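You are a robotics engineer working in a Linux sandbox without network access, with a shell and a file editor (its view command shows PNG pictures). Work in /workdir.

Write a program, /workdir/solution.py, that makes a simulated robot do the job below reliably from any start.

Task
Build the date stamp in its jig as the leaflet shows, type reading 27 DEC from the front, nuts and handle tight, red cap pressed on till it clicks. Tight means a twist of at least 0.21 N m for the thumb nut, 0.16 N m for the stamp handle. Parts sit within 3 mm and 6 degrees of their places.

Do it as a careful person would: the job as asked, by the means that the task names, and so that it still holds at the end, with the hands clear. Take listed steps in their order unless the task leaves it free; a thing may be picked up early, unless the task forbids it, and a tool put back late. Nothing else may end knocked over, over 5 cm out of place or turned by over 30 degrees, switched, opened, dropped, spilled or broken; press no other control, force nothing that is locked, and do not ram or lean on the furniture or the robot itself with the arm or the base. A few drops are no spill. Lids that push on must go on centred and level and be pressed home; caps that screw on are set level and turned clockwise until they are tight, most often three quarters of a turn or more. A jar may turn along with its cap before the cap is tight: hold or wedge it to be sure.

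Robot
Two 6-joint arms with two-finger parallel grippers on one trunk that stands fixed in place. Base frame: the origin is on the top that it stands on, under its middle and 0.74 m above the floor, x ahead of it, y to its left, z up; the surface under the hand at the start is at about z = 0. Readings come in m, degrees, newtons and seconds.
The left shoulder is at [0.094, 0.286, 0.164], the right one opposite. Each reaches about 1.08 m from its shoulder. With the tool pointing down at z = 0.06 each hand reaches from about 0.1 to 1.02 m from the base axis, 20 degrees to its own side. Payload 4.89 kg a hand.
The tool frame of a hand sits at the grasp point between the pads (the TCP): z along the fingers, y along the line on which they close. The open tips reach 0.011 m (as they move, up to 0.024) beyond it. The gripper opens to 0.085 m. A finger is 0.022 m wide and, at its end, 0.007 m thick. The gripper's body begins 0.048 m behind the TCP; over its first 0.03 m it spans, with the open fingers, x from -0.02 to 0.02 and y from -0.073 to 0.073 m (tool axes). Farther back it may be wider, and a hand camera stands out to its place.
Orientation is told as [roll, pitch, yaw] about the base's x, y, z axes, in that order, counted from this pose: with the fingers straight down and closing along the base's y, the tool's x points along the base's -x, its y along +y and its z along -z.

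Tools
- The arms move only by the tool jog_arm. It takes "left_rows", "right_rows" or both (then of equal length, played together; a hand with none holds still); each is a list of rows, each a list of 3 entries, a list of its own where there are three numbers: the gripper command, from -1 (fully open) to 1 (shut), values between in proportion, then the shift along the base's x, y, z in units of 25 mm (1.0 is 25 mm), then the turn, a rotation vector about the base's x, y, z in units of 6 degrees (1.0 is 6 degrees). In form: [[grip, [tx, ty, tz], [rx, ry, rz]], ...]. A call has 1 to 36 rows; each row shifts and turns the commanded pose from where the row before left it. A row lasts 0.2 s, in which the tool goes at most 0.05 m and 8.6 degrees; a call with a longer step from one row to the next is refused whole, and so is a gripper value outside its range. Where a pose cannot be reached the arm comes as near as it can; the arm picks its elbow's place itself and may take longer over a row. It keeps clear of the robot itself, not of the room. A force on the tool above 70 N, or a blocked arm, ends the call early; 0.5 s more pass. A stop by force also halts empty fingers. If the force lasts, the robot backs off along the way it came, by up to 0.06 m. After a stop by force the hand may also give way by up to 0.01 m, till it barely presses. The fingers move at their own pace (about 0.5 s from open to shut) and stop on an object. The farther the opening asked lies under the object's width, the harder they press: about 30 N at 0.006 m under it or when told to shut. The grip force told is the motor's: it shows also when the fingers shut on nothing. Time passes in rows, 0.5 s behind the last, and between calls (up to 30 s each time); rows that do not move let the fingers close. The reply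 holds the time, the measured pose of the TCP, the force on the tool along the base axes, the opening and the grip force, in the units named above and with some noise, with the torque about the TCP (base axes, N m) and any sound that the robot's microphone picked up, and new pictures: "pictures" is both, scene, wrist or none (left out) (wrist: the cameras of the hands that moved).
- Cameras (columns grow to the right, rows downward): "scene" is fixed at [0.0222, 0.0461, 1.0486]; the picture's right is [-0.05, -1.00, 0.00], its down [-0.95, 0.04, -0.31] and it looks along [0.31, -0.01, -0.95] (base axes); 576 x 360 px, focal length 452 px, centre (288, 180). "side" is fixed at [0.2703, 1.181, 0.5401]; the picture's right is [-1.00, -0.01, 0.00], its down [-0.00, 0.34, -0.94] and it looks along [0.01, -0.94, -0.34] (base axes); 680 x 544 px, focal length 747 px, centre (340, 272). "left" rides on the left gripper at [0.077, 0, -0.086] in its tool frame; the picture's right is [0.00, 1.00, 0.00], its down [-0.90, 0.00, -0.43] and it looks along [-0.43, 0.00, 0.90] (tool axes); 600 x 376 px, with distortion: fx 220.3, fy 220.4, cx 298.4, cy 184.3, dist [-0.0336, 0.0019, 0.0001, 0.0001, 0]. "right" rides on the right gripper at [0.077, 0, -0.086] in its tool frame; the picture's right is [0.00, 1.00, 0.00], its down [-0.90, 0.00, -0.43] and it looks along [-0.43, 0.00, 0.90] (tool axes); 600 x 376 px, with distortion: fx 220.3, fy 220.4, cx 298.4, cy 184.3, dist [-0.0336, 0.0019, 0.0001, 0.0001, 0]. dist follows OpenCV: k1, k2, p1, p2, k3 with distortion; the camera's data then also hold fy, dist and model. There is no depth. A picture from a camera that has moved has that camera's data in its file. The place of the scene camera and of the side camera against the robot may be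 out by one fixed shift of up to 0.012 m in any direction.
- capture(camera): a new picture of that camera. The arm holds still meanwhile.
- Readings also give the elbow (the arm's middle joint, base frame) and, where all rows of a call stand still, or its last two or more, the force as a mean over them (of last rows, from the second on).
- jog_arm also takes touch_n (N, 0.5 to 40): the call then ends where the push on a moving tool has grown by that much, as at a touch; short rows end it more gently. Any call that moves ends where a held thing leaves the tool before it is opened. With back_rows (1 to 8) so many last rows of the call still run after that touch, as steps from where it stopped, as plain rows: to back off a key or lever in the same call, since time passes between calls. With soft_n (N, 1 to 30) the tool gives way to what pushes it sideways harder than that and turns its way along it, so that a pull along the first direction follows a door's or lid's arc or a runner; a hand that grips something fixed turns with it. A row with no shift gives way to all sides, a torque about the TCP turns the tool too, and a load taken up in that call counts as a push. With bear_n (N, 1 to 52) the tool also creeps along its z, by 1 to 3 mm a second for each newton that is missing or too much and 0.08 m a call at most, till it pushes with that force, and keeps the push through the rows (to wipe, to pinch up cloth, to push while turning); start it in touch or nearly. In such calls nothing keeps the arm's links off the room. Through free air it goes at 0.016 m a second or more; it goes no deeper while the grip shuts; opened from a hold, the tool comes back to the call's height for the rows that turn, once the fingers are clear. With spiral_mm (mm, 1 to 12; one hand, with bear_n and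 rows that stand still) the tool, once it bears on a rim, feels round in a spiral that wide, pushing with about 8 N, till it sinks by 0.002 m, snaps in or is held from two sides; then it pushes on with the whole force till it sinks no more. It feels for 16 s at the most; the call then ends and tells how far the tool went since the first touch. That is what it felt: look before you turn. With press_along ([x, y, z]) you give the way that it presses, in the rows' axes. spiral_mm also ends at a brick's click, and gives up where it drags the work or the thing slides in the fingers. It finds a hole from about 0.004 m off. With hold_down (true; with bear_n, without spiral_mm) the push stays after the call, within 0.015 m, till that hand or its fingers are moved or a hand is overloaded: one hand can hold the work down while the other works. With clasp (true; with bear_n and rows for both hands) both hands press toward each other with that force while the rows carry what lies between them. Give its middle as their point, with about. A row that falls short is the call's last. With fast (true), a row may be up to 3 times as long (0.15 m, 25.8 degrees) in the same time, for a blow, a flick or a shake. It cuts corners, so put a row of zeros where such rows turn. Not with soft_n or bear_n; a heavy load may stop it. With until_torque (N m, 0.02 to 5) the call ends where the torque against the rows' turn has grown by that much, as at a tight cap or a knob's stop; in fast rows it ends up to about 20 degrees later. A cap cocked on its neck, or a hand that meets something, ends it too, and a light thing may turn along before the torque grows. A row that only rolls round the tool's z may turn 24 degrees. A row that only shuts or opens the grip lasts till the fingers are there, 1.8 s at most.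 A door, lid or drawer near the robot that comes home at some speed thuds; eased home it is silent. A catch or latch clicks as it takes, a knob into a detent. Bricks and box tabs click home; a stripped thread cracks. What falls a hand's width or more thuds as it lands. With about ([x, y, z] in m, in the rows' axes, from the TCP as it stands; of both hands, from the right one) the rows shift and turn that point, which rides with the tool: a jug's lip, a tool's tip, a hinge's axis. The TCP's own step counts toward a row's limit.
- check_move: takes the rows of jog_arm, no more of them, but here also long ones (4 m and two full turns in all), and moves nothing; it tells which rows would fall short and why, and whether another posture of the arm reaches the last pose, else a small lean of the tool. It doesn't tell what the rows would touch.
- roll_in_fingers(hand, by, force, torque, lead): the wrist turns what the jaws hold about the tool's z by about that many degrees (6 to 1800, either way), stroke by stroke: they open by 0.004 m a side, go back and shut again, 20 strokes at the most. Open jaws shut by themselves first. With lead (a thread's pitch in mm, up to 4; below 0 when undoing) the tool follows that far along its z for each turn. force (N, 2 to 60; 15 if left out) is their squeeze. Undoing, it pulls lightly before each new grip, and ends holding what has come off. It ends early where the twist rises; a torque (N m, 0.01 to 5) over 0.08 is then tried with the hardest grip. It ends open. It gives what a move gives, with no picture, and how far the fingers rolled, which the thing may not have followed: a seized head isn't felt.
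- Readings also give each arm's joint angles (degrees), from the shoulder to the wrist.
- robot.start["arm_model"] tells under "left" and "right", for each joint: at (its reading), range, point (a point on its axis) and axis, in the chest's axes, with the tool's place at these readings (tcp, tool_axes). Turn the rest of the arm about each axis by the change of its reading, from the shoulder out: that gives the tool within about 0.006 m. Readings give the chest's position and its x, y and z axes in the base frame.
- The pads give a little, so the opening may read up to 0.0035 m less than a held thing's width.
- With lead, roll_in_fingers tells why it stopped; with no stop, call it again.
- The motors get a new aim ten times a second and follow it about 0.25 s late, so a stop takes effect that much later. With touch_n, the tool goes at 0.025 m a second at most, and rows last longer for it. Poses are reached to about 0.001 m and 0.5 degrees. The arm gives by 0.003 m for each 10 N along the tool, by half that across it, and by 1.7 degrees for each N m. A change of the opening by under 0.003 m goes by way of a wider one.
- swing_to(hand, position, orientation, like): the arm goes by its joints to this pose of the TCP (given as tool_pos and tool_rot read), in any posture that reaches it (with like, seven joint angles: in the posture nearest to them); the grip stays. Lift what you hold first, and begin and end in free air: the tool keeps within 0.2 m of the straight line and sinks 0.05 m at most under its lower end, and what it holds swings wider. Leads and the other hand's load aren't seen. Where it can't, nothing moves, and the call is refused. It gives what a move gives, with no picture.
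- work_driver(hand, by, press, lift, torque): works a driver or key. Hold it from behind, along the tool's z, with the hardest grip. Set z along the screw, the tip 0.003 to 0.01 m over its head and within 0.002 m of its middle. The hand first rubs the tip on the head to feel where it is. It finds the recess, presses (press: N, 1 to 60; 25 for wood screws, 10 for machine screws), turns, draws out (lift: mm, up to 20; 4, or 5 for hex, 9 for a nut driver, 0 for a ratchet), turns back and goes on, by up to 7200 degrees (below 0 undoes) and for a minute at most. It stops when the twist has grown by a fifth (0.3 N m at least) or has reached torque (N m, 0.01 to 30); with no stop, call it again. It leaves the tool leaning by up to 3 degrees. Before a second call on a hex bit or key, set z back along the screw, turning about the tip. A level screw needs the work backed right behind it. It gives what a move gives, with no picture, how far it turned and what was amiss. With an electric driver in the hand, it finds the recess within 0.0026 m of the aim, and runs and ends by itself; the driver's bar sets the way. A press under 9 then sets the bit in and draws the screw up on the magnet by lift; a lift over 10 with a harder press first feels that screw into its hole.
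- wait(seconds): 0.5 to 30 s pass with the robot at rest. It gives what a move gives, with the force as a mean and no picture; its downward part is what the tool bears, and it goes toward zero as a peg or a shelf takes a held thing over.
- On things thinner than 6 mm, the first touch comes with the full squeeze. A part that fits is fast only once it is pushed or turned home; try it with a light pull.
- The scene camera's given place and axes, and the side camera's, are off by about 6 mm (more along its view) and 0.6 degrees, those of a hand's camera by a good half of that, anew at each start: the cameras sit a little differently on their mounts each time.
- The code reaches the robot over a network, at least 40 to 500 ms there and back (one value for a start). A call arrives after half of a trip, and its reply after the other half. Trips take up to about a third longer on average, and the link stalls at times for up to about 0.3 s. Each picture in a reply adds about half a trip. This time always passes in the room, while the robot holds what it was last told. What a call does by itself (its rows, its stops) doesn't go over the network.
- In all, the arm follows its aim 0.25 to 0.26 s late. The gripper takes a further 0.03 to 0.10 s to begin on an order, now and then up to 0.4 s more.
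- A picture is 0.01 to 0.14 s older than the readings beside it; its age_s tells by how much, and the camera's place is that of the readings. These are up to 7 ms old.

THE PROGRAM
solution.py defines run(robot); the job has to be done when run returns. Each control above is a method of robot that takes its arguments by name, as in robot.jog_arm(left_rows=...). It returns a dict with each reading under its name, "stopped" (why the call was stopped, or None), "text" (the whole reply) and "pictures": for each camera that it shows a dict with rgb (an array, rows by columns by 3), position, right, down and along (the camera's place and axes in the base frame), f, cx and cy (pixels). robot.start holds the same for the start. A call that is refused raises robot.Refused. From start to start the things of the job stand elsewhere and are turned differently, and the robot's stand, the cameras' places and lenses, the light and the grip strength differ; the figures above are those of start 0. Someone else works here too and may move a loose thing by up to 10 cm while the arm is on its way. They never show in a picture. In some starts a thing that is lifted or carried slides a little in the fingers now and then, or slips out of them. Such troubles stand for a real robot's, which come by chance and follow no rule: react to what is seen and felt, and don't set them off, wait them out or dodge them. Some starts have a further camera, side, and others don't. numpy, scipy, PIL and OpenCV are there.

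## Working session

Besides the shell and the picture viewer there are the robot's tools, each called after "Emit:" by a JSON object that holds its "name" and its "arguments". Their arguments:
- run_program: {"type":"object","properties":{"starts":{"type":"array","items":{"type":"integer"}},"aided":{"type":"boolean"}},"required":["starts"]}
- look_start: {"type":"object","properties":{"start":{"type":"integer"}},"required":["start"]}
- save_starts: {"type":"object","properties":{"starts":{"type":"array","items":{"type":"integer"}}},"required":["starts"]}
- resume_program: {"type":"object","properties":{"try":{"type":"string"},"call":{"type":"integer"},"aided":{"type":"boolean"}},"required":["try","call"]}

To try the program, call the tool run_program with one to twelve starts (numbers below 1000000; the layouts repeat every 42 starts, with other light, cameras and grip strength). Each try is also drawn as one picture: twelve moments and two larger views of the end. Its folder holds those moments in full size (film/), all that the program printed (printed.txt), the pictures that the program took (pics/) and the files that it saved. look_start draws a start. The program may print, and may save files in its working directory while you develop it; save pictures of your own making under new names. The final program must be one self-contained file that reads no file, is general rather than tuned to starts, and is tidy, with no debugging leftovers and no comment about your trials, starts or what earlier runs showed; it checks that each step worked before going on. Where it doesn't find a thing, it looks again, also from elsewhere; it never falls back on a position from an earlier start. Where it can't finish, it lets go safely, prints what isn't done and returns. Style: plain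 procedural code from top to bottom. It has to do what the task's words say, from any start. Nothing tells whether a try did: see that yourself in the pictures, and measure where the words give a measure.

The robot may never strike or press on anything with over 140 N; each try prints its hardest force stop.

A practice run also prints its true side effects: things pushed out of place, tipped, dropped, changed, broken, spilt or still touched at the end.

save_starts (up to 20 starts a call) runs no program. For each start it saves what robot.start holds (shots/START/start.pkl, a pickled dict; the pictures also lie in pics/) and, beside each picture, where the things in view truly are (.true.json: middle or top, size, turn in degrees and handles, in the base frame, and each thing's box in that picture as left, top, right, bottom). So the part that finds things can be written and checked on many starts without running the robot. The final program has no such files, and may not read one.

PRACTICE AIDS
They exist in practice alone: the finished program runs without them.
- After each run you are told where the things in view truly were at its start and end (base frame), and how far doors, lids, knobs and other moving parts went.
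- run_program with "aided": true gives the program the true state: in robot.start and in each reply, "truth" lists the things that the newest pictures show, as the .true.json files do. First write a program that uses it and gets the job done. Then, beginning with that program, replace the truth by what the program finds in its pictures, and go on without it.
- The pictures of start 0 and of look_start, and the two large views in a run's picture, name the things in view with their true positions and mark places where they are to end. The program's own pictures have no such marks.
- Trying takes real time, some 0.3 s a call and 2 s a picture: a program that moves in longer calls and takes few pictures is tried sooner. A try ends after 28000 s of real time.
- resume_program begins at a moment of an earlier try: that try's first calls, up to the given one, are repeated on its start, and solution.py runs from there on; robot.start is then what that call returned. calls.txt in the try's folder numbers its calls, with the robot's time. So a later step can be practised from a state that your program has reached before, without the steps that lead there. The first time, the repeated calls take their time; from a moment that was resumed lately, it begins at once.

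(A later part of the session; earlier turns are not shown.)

Emit:
{"name": "run_program", "arguments": {"starts": [333]}}

```text
start 333: the program ran to its end; ended at 1150 s after 730 calls; force stops 0; side effects: none; picture: runs/050_start333/film.png
truly, at the start (base frame, m): type block letter c middle [0.247, 0.31, 0.026], turned -99.0 degrees; type block seven middle [0.364, 0.21, 0.02], turned 18.0 degrees; type block letter e middle [0.229, 0.197, 0.026], turned -99.0 degrees; type block two middle [0.295, 0.434, 0.02], turned 29.0 degrees; type block letter d middle [0.295, 0.225, 0.026], turned -99.0 degrees; stamp top plate middle [0.35, -0.293, 0.021], turned -58.0 degrees; thumb nut middle [0.213, -0.162, 0.009], turned 102.0 degrees; thumb nut middle [0.231, -0.272, 0.016], turned 166.0 degrees; stamp handle middle [0.218, -0.381, 0.045], turned -127.0 degrees; red handle cap middle [0.201, -0.449, 0.008], turned 168.0 degrees; date stamp leaflet middle [0.536, -0.286, 0.133], turned -94.0 degrees; green staff t-shirt middle [0.507, 0.143, 0.044]; stamp parts board middle [0.26, -0.285, 0.011], turned -90.0 degrees; type block letter n middle [0.301, 0.263, 0.026], turned -99.0 degrees; stamp frame middle [0.26, -0.005, 0.048], turned -90.0 degrees; blue stamp jig middle [0.26, -0.005, 0.014], turned -90.0 degrees
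truly, at the end (base frame, m): type block letter c middle [0.26, -0.057, 0.034], turned -90.0 degrees; type block seven middle [0.26, 0.025, 0.034], turned -90.0 degrees; type block letter e middle [0.26, -0.033, 0.034], turned -90.0 degrees; type block two middle [0.259, 0.049, 0.034], turned -90.0 degrees; type block letter d middle [0.26, -0.01, 0.034], turned -90.0 degrees; stamp top plate middle [0.26, -0.004, 0.064], turned 90.0 degrees; thumb nut middle [0.26, -0.087, 0.069], turned 108.0 degrees; thumb nut middle [0.26, 0.077, 0.069], turned -148.0 degrees; stamp handle middle [0.26, -0.004, 0.099], turned 19.0 degrees; red handle cap middle [0.26, -0.004, 0.136], turned 21.0 degrees; date stamp leaflet middle [0.536, -0.286, 0.133], turned -94.0 degrees; type block letter n middle [0.301, 0.263, 0.026], turned -99.0 degrees; stamp parts board middle [0.26, -0.285, 0.011], turned -90.0 degrees; type case middle [0.268, 0.249, 0.013], turned -99.0 degrees; type block one middle [0.236, 0.235, 0.026], turned -99.0 degrees; type block five middle [0.289, 0.188, 0.026], turned -99.0 degrees
type block 2: fitted
type block 7: fitted
type block D: fitted
type block E: fitted
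type block C: fitted
top plate: fitted
left thumb nut: fitted
right thumb nut: fitted
handle: fitted
red cap: fitted
```

View /workdir/runs/050_start333/film.png

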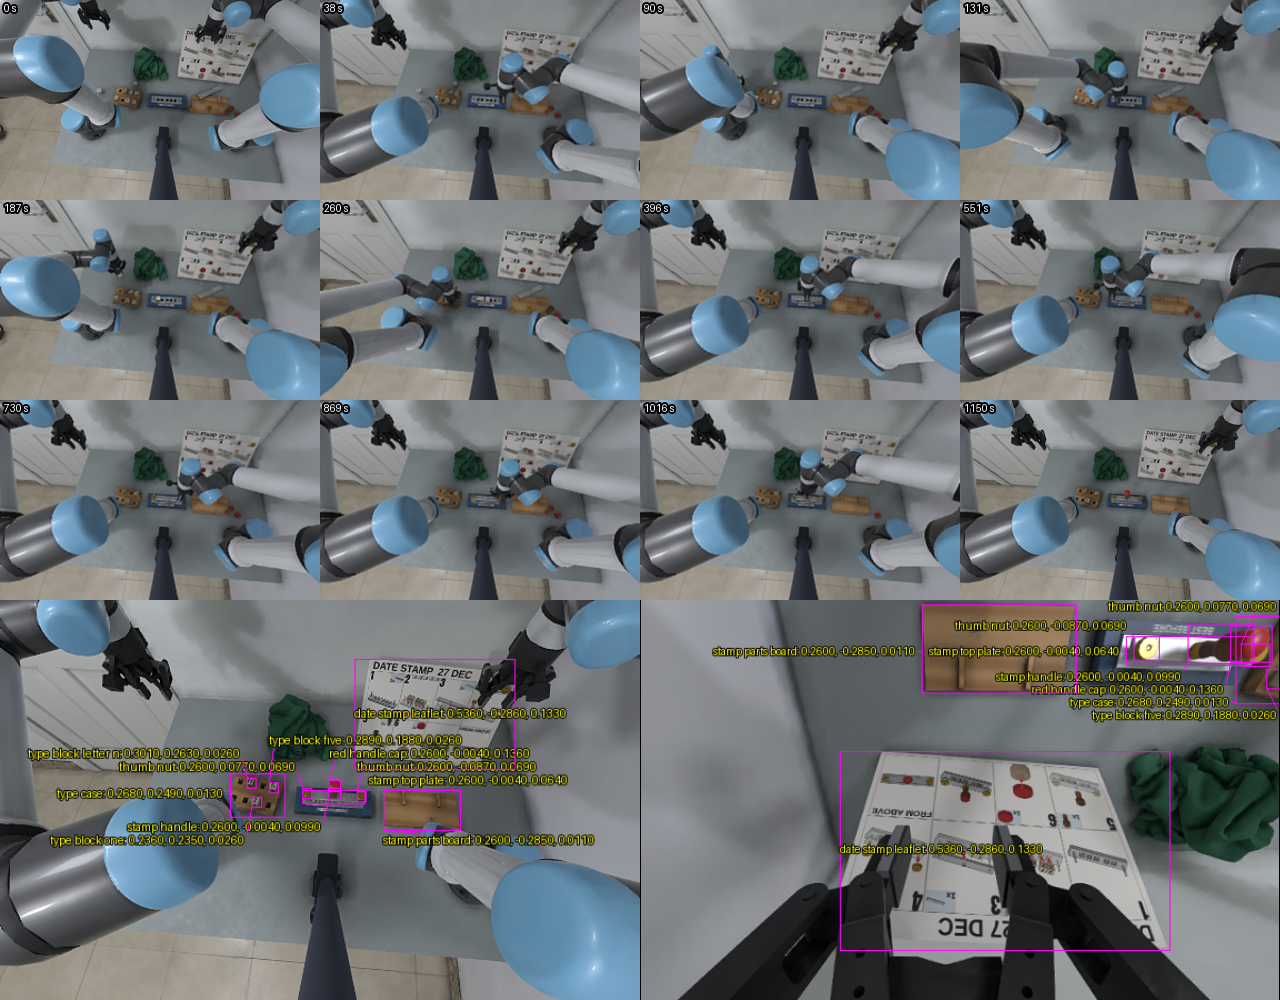

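```bash
cd /workdir; sed -n 520,1000p solution.py
```

```text
    for idle in SIDES:
        if idle != hand and np.linalg.norm(tool(job, idle)[:3, 3] - parking(idle)[:3, 3]) > 15:
            park(job, idle)
    route = route_to(job, hand, goal, beyond)
    return route is not None and move(job, hand, route)


def park(job, hand):
    for _ in range(3):
        route = route_to(job, hand, parking(hand))
        if route is not None and move(job, hand, route):
            return
        move_by(job, hand, 30 * UP)
    raise Stuck(f"the {hand} arm finds no way back")


def clear_the_view(job):
    """Draws both hands back and up from where they start, and on to their parking places."""
    drawn_back = {hand: shifted(lifted(tool(job, hand), 305), (-35, 0, 5)) for hand in SIDES}
    for goals, width in ((drawn_back, 85.0), ({hand: parking(hand) for hand in SIDES}, IDLE_WIDTH)):
        job["width"] = dict.fromkeys(SIDES, width)
        ways = {hand: line(tool(job, hand), goals[hand]) for hand in SIDES}
        count = max(len(way) for way in ways.values())
        job["reading"] = job["robot"].jog_arm(**{
            hand + "_rows": rows_for(job, hand, way + way[-1:] * (count - len(way))) for hand, way in ways.items()})


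def new_job(robot):
    job = {"robot": robot, "reading": robot.start, "held": dict.fromkeys(SIDES),
           "table": {"left": np.inf, "right": -np.inf, "back": np.inf},
           "mount": {hand: np.eye(4) for hand in SIDES}, "grey": {}, "barred": [], "leeway": 0, "heard": "",
           "chance": np.random.default_rng(0)}
    job["shoulder"] = {hand: 1000 * np.add(robot.start["chest position"], robot.start["arm_model"][hand]["point"][0])
                       for hand in SIDES}
    job["things"] = [dict(thing("foot", pose(shoulder * (1, 1, 0))), fitted=True)
                     for shoulder in job["shoulder"].values()]
    chains = {hand: np.vstack([posture(job, hand, parking(hand))["chain"], parking(hand)[:3, 3]]) for hand in SIDES}
    job["parked"] = {hand: cKDTree(along_links(chain, 12)) for hand, chain in chains.items()}
    return job


# ---------------------------------------------------------------------------
# Pictures from the hands' cameras.
# ---------------------------------------------------------------------------

def view_of(job, hand, picture):
    """A picture with its camera's data, and the mask of what the fingers leave free."""
    view = {"hand": hand, "rgb": picture["rgb"], "mount": job["mount"],
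            "told": pose_from_axes(1000 * np.array(picture["position"]), picture["down"], picture["along"]),
            "focal": np.array([picture["f"], picture["fy"]]), "centre": np.array([picture["cx"], picture["cy"]]),
            "warp": picture["dist"][:2], "tool": tool(job, hand), "width": jaw_width(job, hand)}
    return dict(view, free=free_of(view, finger_boxes(view["width"])))


def free_of(view, boxes):
    """The mask of what some boxes of the hand leave free."""
    covered = np.zeros(view["rgb"].shape[:2], np.uint8)
    for low, high in boxes:
        points = carry(view["tool"], skin(low, high, 12))
        ahead = carry(inverse(camera(view)), points)
        spots = project(view, points[np.linalg.norm(ahead[:, :2], axis=1) < 2.4 * ahead[:, 2]])
        cv2.fillConvexPoly(covered, cv2.convexHull(np.round(spots).astype(np.int32)), 1)
    covered[[0, -1]] = covered[:, [0, -1]] = 1
    return cv2.dilate(covered, np.ones((7, 7), np.uint8)) == 0


def take_view(job, hand):
    view = view_of(job, hand, job["robot"].capture(camera=hand)["pictures"][hand])
    return balance(job, view) if job["grey"] else view


def camera(view):
    return view["told"] @ view["mount"][view["hand"]]


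def project(view, points):
    """Where points fall in a picture; those far off to the side or behind fall outside it."""
    C = camera(view)
    local = (np.asarray(points) - C[:3, 3]) @ C[:3, :3]
    rays = local[..., :2] / np.maximum(local[..., 2:], 1e-3)
    square = np.minimum((rays ** 2).sum(-1, keepdims=True), 4.0)
    return np.clip(rays * (1 + view["warp"][0] * square + view["warp"][1] * square ** 2), -9, 9) * view["focal"] \
        + view["centre"]


def sample(image, spots):
    """The picture's values at any array of spots; zero outside."""
    flat = np.asarray(spots, np.float32).reshape(-1, 2)
    padded = np.zeros((-(-len(flat) // 512) * 512 or 512, 2), np.float32)
    padded[:len(flat)] = flat
    values = cv2.remap(image, padded.reshape(-1, 512, 2), None, cv2.INTER_LINEAR)
    return values.reshape(len(padded), -1)[:len(flat)].reshape(np.shape(spots)[:-1] + image.shape[2:])


def in_view(view, spots):
    return sample(view["free"].view(np.uint8), spots) > 0


# Colours as log(red / green) and log(green / blue) against the table's, and how far each may stray.
COLOURS = {"table": (0.0, 0.0, 0.03, 0.03), "steel": (0.031, -0.03, 0.023, 0.03), "paper": (0.068, 0.03, 0.036, 0.036),
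           "cream": (0.12, 0.16, 0.075, 0.085), "wood": (0.31, 0.36, 0.08, 0.12), "brass": (0.31, 1.0, 0.15, 0.42),
           "brown": (0.41, 0.33, 0.085, 0.15), "red": (1.1, 0.1, 0.45, 0.25), "blue": (-0.27, -0.28, 0.13, 0.11),
           "green": (-0.6, 0.27, 0.28, 0.16)}
COLOUR_OF = {"block": "cream", "plate": "steel", "nut": "brass", "handle": "brown", "cap": "red", "jig": "blue",
             "frame": "steel", "case": "wood", "board": "wood", "leaflet": "paper"}


def tints(rgb):
    logs = np.log(rgb + 2.0)
    return logs[..., :2] - logs[..., 1:]


def commonest_colour(pixels, near):
    """The colour of those pixels whose tint gathers round the given one."""
    for spread in (0.06, 0.03):
        alike = pixels[np.abs(tints(pixels) - tints(near)).max(1) < spread]
        if len(alike) > len(pixels) / 10:
            near = np.median(alike, 0)
    return near


def table_pixels(view):
    """What a view shows of the table right in front of the robot."""
    ground = np.stack(np.meshgrid(np.arange(100, 450, 10), np.arange(-480, 481, 10), [0]), -1).reshape(-1, 3)
    spots = project(view, ground)
    return sample(cv2.GaussianBlur(view["rgb"].astype(np.float32), (0, 0), 1), spots[in_view(view, spots)])


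def find_grey(job, views):
    """The table's colour as each camera shows it."""
    for hand in SIDES:
        pixels = np.vstack([table_pixels(view) for view in views if view["hand"] == hand])
        job["grey"][hand] = commonest_colour(pixels, np.median(pixels, 0))


def balance(job, view):
    """Adds the picture's colours as they compare with the table's."""
    soft = cv2.GaussianBlur(view["rgb"].astype(np.float32), (0, 0), 0.7)
    grey = commonest_colour(table_pixels(view), job["grey"][view["hand"]])
    view["tint"] = tints(soft) - tints(grey)
    red, green, blue = np.moveaxis(soft * (100 / job["grey"][view["hand"]]), 2, 0)
    view["tone"] = np.dstack([(red + green + blue) / 3, 1.5 * (red - green), 1.5 * (green - blue)])
    return view


def likeness(tint, colour):
    """From 0 to 1, how well tints agree with a colour."""
    a, b, stray_a, stray_b = COLOURS[colour]
    return 1 / (1 + (((tint[..., 0] - a) / stray_a) ** 2 + ((tint[..., 1] - b) / stray_b) ** 2) ** 2)


def table_grid(job, z, step):
    """Points over the table at the height z: rows along x, columns along y."""
    table = job["table"]
    x = np.arange(40, min(table["back"], 900), step)
    y = np.arange(max(table["right"], -900), min(table["left"], 900), step)
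    return np.stack(np.meshgrid(x, y, [z], indexing="ij"), -1)[:, :, 0].astype(np.float32)


def votes(views, points, colours, blur=1.0):
    """For each colour, the share of the views that show it at the points."""
    sums, count = np.zeros(points.shape[:-1] + (len(colours),), np.float32), np.full(points.shape[:-1], 0.3)
    for view in views:
        spots = project(view, points)
        seen = in_view(view, spots)
        count += seen
        for k, colour in enumerate(colours):
            sums[..., k] += seen * sample(cv2.GaussianBlur(likeness(view["tint"], colour), (0, 0), blur), spots)
    return np.moveaxis(sums / count[..., None], -1, 0)


# ---------------------------------------------------------------------------
# Fitting a shape's edges to pictures.
# ---------------------------------------------------------------------------

def in_the_way(view, things, place, radius):
    """Those things that may hide something of that radius at a place."""
    eye = camera(view)[:3, 3]
    return [item for item in things if item["shape"]["pieces"]
            and distance_to_link(middle_of(item)[None], eye, place) < item["shape"]["radius"] + radius]


def seen_edges(view, form, T, screens):
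    """A shape's edge points that a view shows: their places, their spots in the picture, the way across
    each edge there (outward, on the outline), their lengths in pixels, and which are on the outline."""
    eye = camera(view)[:3, 3]
    local_eye = carry(inverse(T), eye)
    rays = unit(local_eye - form["points"])
    facing1, facing2 = (rays * form["face1"]).sum(1), (rays * form["face2"]).sum(1)
    outline = np.minimum(facing1, facing2) < 0.08
    index = np.flatnonzero((np.maximum(facing1, facing2) > 0.08) & (outline | ~form["smooth"]))
    index = index[~hidden(form["pieces"], form["points"][index], local_eye)]
    for item in screens:
        into = inverse(item["pose"])
        points = carry(into @ T, form["points"][index])
        index = index[~hidden(item["shape"]["pieces"], points, carry(into, eye), 1.2)]
    offsets = np.stack([0 * form["along"], form["along"] / 2, (form["face1"] + form["face2"]) / 2])[:, index]
    places = carry(T, form["points"][index] + offsets)
    spots, further, outer = project(view, places)
    across = unit(further - spots)[:, ::-1] * (1, -1)
    across *= np.where((across * (outer - spots)).sum(1, keepdims=True) < 0, -1, 1)
    keep = in_view(view, spots)
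    length = 2 * np.linalg.norm(further - spots, axis=1) * form["share"][index]
    return places[0][keep], spots[keep], across[keep], length[keep], outline[index][keep]


def tone_and_colour(view, colour):
    """The picture's tones, and its likeness to a colour, spread a little as colours fade toward an edge.
    The brown handle has a brass foot."""
    if view.get("colour") != colour:
        alike = [likeness(view["tint"], one) for one in ((colour, "brass") if colour == "brown" else (colour,))]
        view["colour"], view["layers"] = colour, np.dstack([view["tone"], cv2.dilate(np.max(alike, 0), None)])
    return view["layers"]


def support(view, colour, spots, across, outline, span):
    """From 0 to about 1, how well the picture bears out an edge at each spot."""
    outer, inner = (sample(tone_and_colour(view, colour), spots + side * span * across) for side in (1, -1))
    contrast = np.sqrt(((outer[..., :3] - inner[..., :3]) ** 2).sum(-1))
    contrast /= contrast + 12
    return np.where(outline, 0.7 * contrast + 0.45 * inner[..., 3] - 0.2 * outer[..., 3], 1.3 * contrast - 0.25)


def judge(views, item, things):
    """The evidence for a thing at its pose, the mean support that its edges find, and their length."""
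    total = length = 0.0
    for view in views:
        screens = in_the_way(view, things, middle_of(item), item["shape"]["radius"])
        _, spots, across, lengths, outline = seen_edges(view, item["shape"], item["pose"], screens)
        if outline.any():
            lengths = lengths * (outline | (cKDTree(spots[outline]).query(spots)[0] > 2.5))
        total += lengths @ support(view, COLOUR_OF[item["kind"]], spots, across, outline, 1.3)
        length += lengths.sum()
    return {"evidence": total - 0.4 * length, "support": total / (length + 5), "length": length}


def edge_misses(view, item, things, reach):
    """Looks across each seen edge for the real one. Gives the edge's places, how far off the real one is
    (pixels), how that changes as the place moves, and how sure it is."""
    screens = in_the_way(view, things, middle_of(item), item["shape"]["radius"])
    places, spots, across, lengths, outline = seen_edges(view, item["shape"], item["pose"], screens)
    steps = np.arange(-reach - 1, reach + 1.01, 0.25)
    profile = sample(tone_and_colour(view, COLOUR_OF[item["kind"]]), spots[:, None] + across[:, None] * steps[:, None])
    change = profile[:, 6:] - profile[:, :-6]
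    strength, steps = np.linalg.norm(change[..., :3], axis=2), steps[3:-3]
    peak = (strength[:, 1:-1] >= strength[:, :-2]) & (strength[:, 1:-1] > strength[:, 2:])
    coloured_within = (profile[:, :-6, 3] + 0.6) * np.where(change[..., 3] > 0.25, 0.5, 1)
    merit = peak * np.sqrt(strength[:, 1:-1]) * np.exp(-(steps[1:-1] / reach) ** 2)
    merit *= np.where(outline[:, None], coloured_within[:, 1:-1], 1)
    best, row = merit.argmax(1) + 1, np.arange(len(spots))
    before, at, after = (strength[row, best + k] for k in (-1, 0, 1))
    misses = steps[best] + 0.25 * np.clip((before - after) / (2 * (before - 2 * at + after) - 1e-6), -1, 1)
    slopes = ((project(view, places + 0.1 * np.eye(3)[:, None]) - spots) * across).sum(2).T / 0.1
    weights = np.clip((at - 3) / 15, 0, 1) * (merit.max(1) > 0) * np.sqrt(lengths)
    return places, misses, slopes, weights


def levers(places, slopes, centre):
    """How the misses change with a shift (mm) and a turn (degrees) about a centre."""
    return np.hstack([slopes, np.radians(np.cross(places - centre, slopes))])


def robust_step(J, misses, weights, reach, stiffness, pull):
    """The least-squares step that heeds stray edges little; springs of some stiffness pull toward a guess."""
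    step = np.zeros(J.shape[1])
    for _ in range(6):
        w = weights / (1 + ((misses - J @ step) / (0.3 * reach)) ** 2)
        step = np.linalg.solve(J.T @ (J * w[:, None]) + stiffness, J.T @ (w * misses) + stiffness @ pull)
    return step


def nudged(T, step, centre):
    return pose(centre + step[:3], step[3:]) @ shifted(T, -centre)


LOOSE = np.diag([0.01, 0.01, 0.01, 0.004, 0.004, 0.004])
LEVEL = np.diag([0.01, 0.01, 0.01, 1e6, 1e6, 0.004])
STANDING = np.diag([0.01, 0.01, 1e6, 1e6, 1e6, 0.004])
FIRM = np.diag([8.0, 8.0, 1e6, 1e6, 1e6, 8.0])


def refine(views, item, things, stiffness=LOOSE, reaches=(4, 3, 2, 1.5, 1.5)):
    """The thing, moved to where its edges meet those in the pictures."""
    guess, item = item, dict(item)
    for reach in reaches:
        found = [edge_misses(view, item, things, reach) for view in views]
        places, misses, slopes, weights = (np.concatenate(column) for column in zip(*found))
        centre = middle_of(item)
        pull = np.concatenate([middle_of(guess) - centre, turn_between(item["pose"], guess["pose"])])
        step = robust_step(levers(places, slopes, centre), misses, weights, reach, stiffness, pull)
        item["pose"] = nudged(item["pose"], step, centre)
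    return dict(item, **judge(views, item, things))


def scan(views, kind, things, place, turns, spans, count=2):
    """The most promising poses for a part with its core near a place, turned in one of the given ways."""
    form = SHAPES[kind]
    ticks = [np.linspace(-s, s, 2 * int(np.ceil(s / 2.6)) + 1) for s in spans]
    shifts = np.stack(np.meshgrid(*ticks), -1).reshape(-1, 3)
    looks = [(view, project(view, place + shifts) - project(view, place),
              in_the_way(view, things, place, 1.3 * form["radius"]),
              np.clip(1.6 * view["focal"][0] / np.linalg.norm(camera(view)[:3, 3] - place), 1.3, 2.5))
             for view in views]
    found = []
    for turn in turns:
        T = shifted(turn, place - carry(turn, CORES[kind]))
        sunk = np.maximum(0, -2 - shifts[:, 2] - carry(T, form["corners"])[:, 2].min())
        evidence = -10 * len(views) * sunk
        for view, slides, screens, span in looks:
            _, spots, across, lengths, outline = (a[::2] for a in seen_edges(view, form, T, screens))
            evidence += (support(view, COLOUR_OF[kind], spots + slides[:, None], across, outline, span) - 0.4) @ lengths
        found.append((evidence.max(), shifted(T, shifts[evidence.argmax()])))
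    return [thing(kind, T) for _, T in sorted(found, key=lambda pair: -pair[0])[:count]]


def calibrate(job, views):
    """Finds how the cameras sit on the hands, together with the places of what stands still on the table."""
    standing = [item for item in job["things"] if item["kind"] in ("jig", "frame", "case", "board")]
    hands = list(SIDES)
    mount_spring = np.diag([0.06, 0.06, 0.06, 6.0, 6.0, 6.0])
    stiffness = block_diag(*[mount_spring] * len(hands), *[STANDING] * len(standing))
    for reach in (18, 14, 12, 10, 8, 7, 5, 4, 3, 2, 1.5, 1.5):
        rows, all_misses, all_weights = [], [], []
        for view in views:
            C, first = camera(view), 6 * hands.index(view["hand"])
            for k, item in enumerate(standing, len(hands)):
                places, misses, slopes, weights = edge_misses(view, item, others(job, item), reach)
                J = np.zeros((len(misses), len(stiffness)))
                J[:, 6 * k:6 * k + 6] = levers(places, slopes, middle_of(item))
                J[:, first:first + 6] = -levers(places, slopes, C[:3, 3]) @ block_diag(C[:3, :3], C[:3, :3])
                rows.append(J)
                all_misses.append(misses)
                all_weights.append(weights)
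        pull = np.zeros((len(stiffness) // 6, 6))
        pull[:len(hands)] = [[*-job["mount"][hand][:3, 3], *turn_between(job["mount"][hand], np.eye(4))]
                             for hand in hands]
        steps = robust_step(np.vstack(rows), np.concatenate(all_misses), np.concatenate(all_weights), reach,
                            stiffness, pull.ravel()).reshape(-1, 6)
        for hand, step in zip(hands, steps):
            job["mount"][hand] = job["mount"][hand] @ pose(step[:3], step[3:])
        for item, step in zip(standing, steps[len(hands):]):
            item["pose"] = nudged(item["pose"], step, middle_of(item))


# ---------------------------------------------------------------------------
# Reading the sign on a type block.
# ---------------------------------------------------------------------------

# The signs as strokes of a pen, in mm from the middle of the block's top.
SIGNS = {
    "1": [[(-4.3, 4.3), (0.1, 6.8), (0.1, -6.5)], [(-4.5, -6.6), (4.6, -6.6)]],
    "2": [[(-4, 4), (-2.6, 6.1), (0, 6.8), (2.6, 6), (3.6, 3.6), (2.4, 1), (-2, -3), (-4, -6.5), (4.4, -6.5)]],
    "5": [[(3.8, 6.5), (-3.2, 6.5), (-3.8, 0.6), (0.6, 1.6), (3.2, 0.4), (4.2, -2.4), (3.2, -5.4), (0, -6.7),
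           (-2.8, -6), (-4.2, -4.4)]],
    "7": [[(-4.3, 6.4), (4.2, 6.4), (1.2, 1.4), (-0.6, -2.6), (-1.4, -6.6)]],
    "C": [[(5.4, 3.8), (3.4, 6), (0, 6.7), (-3.2, 5.8), (-5.4, 3), (-5.8, 0), (-5.4, -3), (-3.2, -5.8), (0, -6.7),
           (3.4, -6), (5.6, -3.6)]],
    "D": [[(-5.2, -6.5), (-5.2, 6.5), (0.6, 6.5), (3.8, 5), (5.6, 2), (5.6, -2), (3.8, -5), (0.6, -6.5), (-5.2, -6.5)]],
    "E": [[(5.4, 6.5), (-4.8, 6.5), (-4.8, -6.5), (5.6, -6.5)], [(-4.8, 0.1), (4.6, 0.1)]],
    "N": [[(-5.2, -6.6), (-5.2, 6.6), (5.2, -6.6), (5.2, 6.6)]],
}
# The faces that bear the sign: the sign's middle, its right and its up, and its size.
SIGN_FACES = [((0, 0, 40), (1, 0, 0), (0, 1, 0), 1.0), ((0, -12, 29.9), (1, 0, 0), (0, 0, 1), 0.97),
              ((0, 12, 29.5), (-1, 0, 0), (0, 0, 1), 0.57)]


@lru_cache
def drawn_sign(sign, size, blur):
    """The sign, dark on light, on 16 x 17 mm at two pixels a mm."""
    canvas = np.full((240, 240), 255, np.uint8)
    strokes = [np.round(119.5 + 10 * size * np.array(stroke) * (1, -1)).astype(np.int32) for stroke in SIGNS[sign]]
    cv2.polylines(canvas, strokes, False, 0, int(24 * size))
    soft = cv2.GaussianBlur(canvas.astype(np.float32), (0, 0), 10 * blur)
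    return cv2.resize(soft, (48, 48), interpolation=cv2.INTER_AREA)[7:41, 8:40]


def sign_matches(views, T, things):
    """How well each sign matches what the pictures show on a block at the pose T."""
    across, up = np.meshgrid(np.arange(-8.75, 8.8, 0.5), np.arange(9.25, -9.3, -0.5))
    matches, total = np.zeros(len(SIGNS)), 0.0
    for view in views:
        eye = camera(view)[:3, 3]
        for middle, right, top, size in SIGN_FACES:
            points = carry(T, middle + across[..., None] * right + up[..., None] * top)
            corners, centre = points[::9, ::7].reshape(-1, 3), carry(T, middle)
            facing = unit(eye - centre) @ T[:3, :3] @ np.cross(right, top)
            if facing < 0.25 or not in_view(view, project(view, corners)).all():
                continue
            if any(hidden(item["shape"]["pieces"], carry(inverse(item["pose"]), corners),
                          carry(inverse(item["pose"]), eye), 1.2).mean() > 0.15
                   for item in in_the_way(view, things, centre, 12)):
                continue
            grain = np.linalg.norm(eye - centre) / view["focal"][0] / np.sqrt(facing)
            face = sample(view["tone"], project(view, points))[..., 0].copy()
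            weight = (size / grain) ** 2
            total += weight
            matches += [weight * cv2.matchTemplate(face, drawn_sign(sign, size, round(4 * grain) / 5 + 0.1),
                                                   cv2.TM_CCOEFF_NORMED).max() for sign in SIGNS]
    return matches / (total + 0.1)


def read_sign(views, item, things):
    """The block with its sign, and with its front toward its -y if the sign is clear.
    The clearness of the sign counts as evidence; a block that lies may show less of it."""
    poses = [item["pose"] @ pose(turn=UP * spin) for spin in (0, 90, 180, 270)]
    matches = np.array([sign_matches(views, T, things) for T in poses])
    way, which = np.unravel_index(matches.argmax(), matches.shape)
    if matches.max() < 0.7:
        way = 0
    item = dict(item, pose=poses[way])
    if way % 2:
        item = refine(views, item, things, LEVEL, (3, 2, 1.5))
    bonus = 0.3 * (matches.max() - 0.8 if item["pose"][2, 2] > 0.7 else np.clip(matches.max() - 0.6, -0.3, 0))
    return dict(item, sign=list(SIGNS)[which], match=matches.max(), matches=dict(zip(SIGNS, matches.max(0))),
                support=item["support"] + bonus, evidence=item["evidence"] + bonus * item["length"])


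# ---------------------------------------------------------------------------
# How a part lies.
# ---------------------------------------------------------------------------

def tipped(tilts, spins=(0,)):
    """Turns that spin a thing about its own axis and tip it over by each tilt, toward so many headings."""
    return [pose(turn=UP * yaw) @ pose(turn=(tilt, 0, 0)) @ pose(turn=UP * spin)
            for tilt, count in tilts for yaw in np.arange(count) * 360 / count for spin in spins]


# The ways in which each part may lie, the likelier ones first.
WAYS_TO_LIE = {
    "block": [tipped([(0, 1)], range(0, 180, 12)),
              tipped([(90, 24)], (0, 90)) + tipped([(180, 1)], range(0, 180, 15)),
              tipped([(25, 6), (50, 10), (70, 12), (115, 12), (150, 6)], (0, 45, 90, 135))],
    "nut": [tipped([(0, 1), (20, 6), (48, 10), (180, 1)]), tipped([(70, 12), (92, 12), (125, 10), (160, 6)])],
    "cap": [tipped([(0, 1), (22, 8), (180, 1)]), tipped([(50, 10), (90, 16), (130, 10), (158, 6)])],
    "handle": [tipped([(0, 1), (12, 8)]), tipped([(30, 12), (55, 20), (82, 30), (98, 30), (125, 20), (180, 1)])],
}
# The support at which a fit needs no rival, and the least that a fit may have from close by and from afar.
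GOOD_SUPPORT = {"block": 0.64, "plate": 0.62, "nut": 0.7, "handle": 0.6, "cap": 0.74}
FAIR_SUPPORT = {"block": 0.52, "plate": 0.6, "nut": 0.58, "handle": 0.5, "cap": 0.58}
LEAST_SUPPORT = 0.46


def above_flat_ground(item, things):
    """How high a part is over its ground; None where the ground is uneven and might prop it up."""
    corners = carry(item["pose"], item["shape"]["corners"])
    rim = corners + 2 * unit((corners - middle_of(item)) * (1, 1, 0))
    rim[:, 2] = corners[:, 2].min() + 6
    heights = gaps([other for other in things if other["kind"] != "foot"], rim) - 6
    return heights.mean() if np.ptp(heights) < 1.5 and abs(heights.mean()) < 4.5 else None


def aligned(T, axis, onto, centre):
    """The pose, turned about a centre by the least that brings an axis onto another."""
    return nudged(T, np.concatenate([np.zeros(3), unit(np.cross(axis, onto)) * angle(axis, onto)]), centre)


def doubted(item, things):
    """The fit, counting for less if it floats or is sunk, or is a cap that leans so far that it would topple."""
    points = carry(item["pose"], item["shape"]["points"])
    in_pocket = item["kind"] == "block" and item["pose"][2, 2] > 0.7
    sunk = -gaps([other for other in things if other["kind"] not in ("shirt", "foot") and not in_pocket], points).min()
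    toppling = item["kind"] == "cap" and 0.2 < abs(item["pose"][2, 2]) < 0.8
    afloat = gaps([other for other in things if other["kind"] != "leaflet"], points).min()
    doubt = 0.08 * sum([afloat > 3, afloat > 12, afloat > 24, sunk > 3.5, sunk > 7, toppling])
    return dict(item, support=item["support"] - doubt, evidence=item["evidence"] - doubt * item["length"])


def levelled(views, item, things):
    """The part set square to the table, if it must be so or if the pictures allow it as well as its tilt."""
    axes = item["pose"][:3, :3].T if item["kind"] == "block" else item["pose"][:3, 2:3].T
    axis = max(np.vstack([axes, -axes]), key=lambda a: a[2])
    if angle(axis, UP) > (60 if item["kind"] in ("block", "cap") else 30):
        return item
    if item["kind"] == "plate" and abs(item["pose"][2, 0]) > np.sin(np.radians(3)):
        return item
    square = dict(item, pose=aligned(item["pose"], axis, UP, middle_of(item)))
    level = refine(views, square, things, LEVEL, (4, 3, 2, 1.5))
    height = above_flat_ground(level, things)
    if height is not None:
        return refine(views, dict(level, pose=shifted(level["pose"], -height * UP)), things, STANDING, (2, 1.5))
    if item["kind"] == "cap" and gaps(things, carry(level["pose"], [(0, 0, 0), (0, 0, 15)])).min() > 2:
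```

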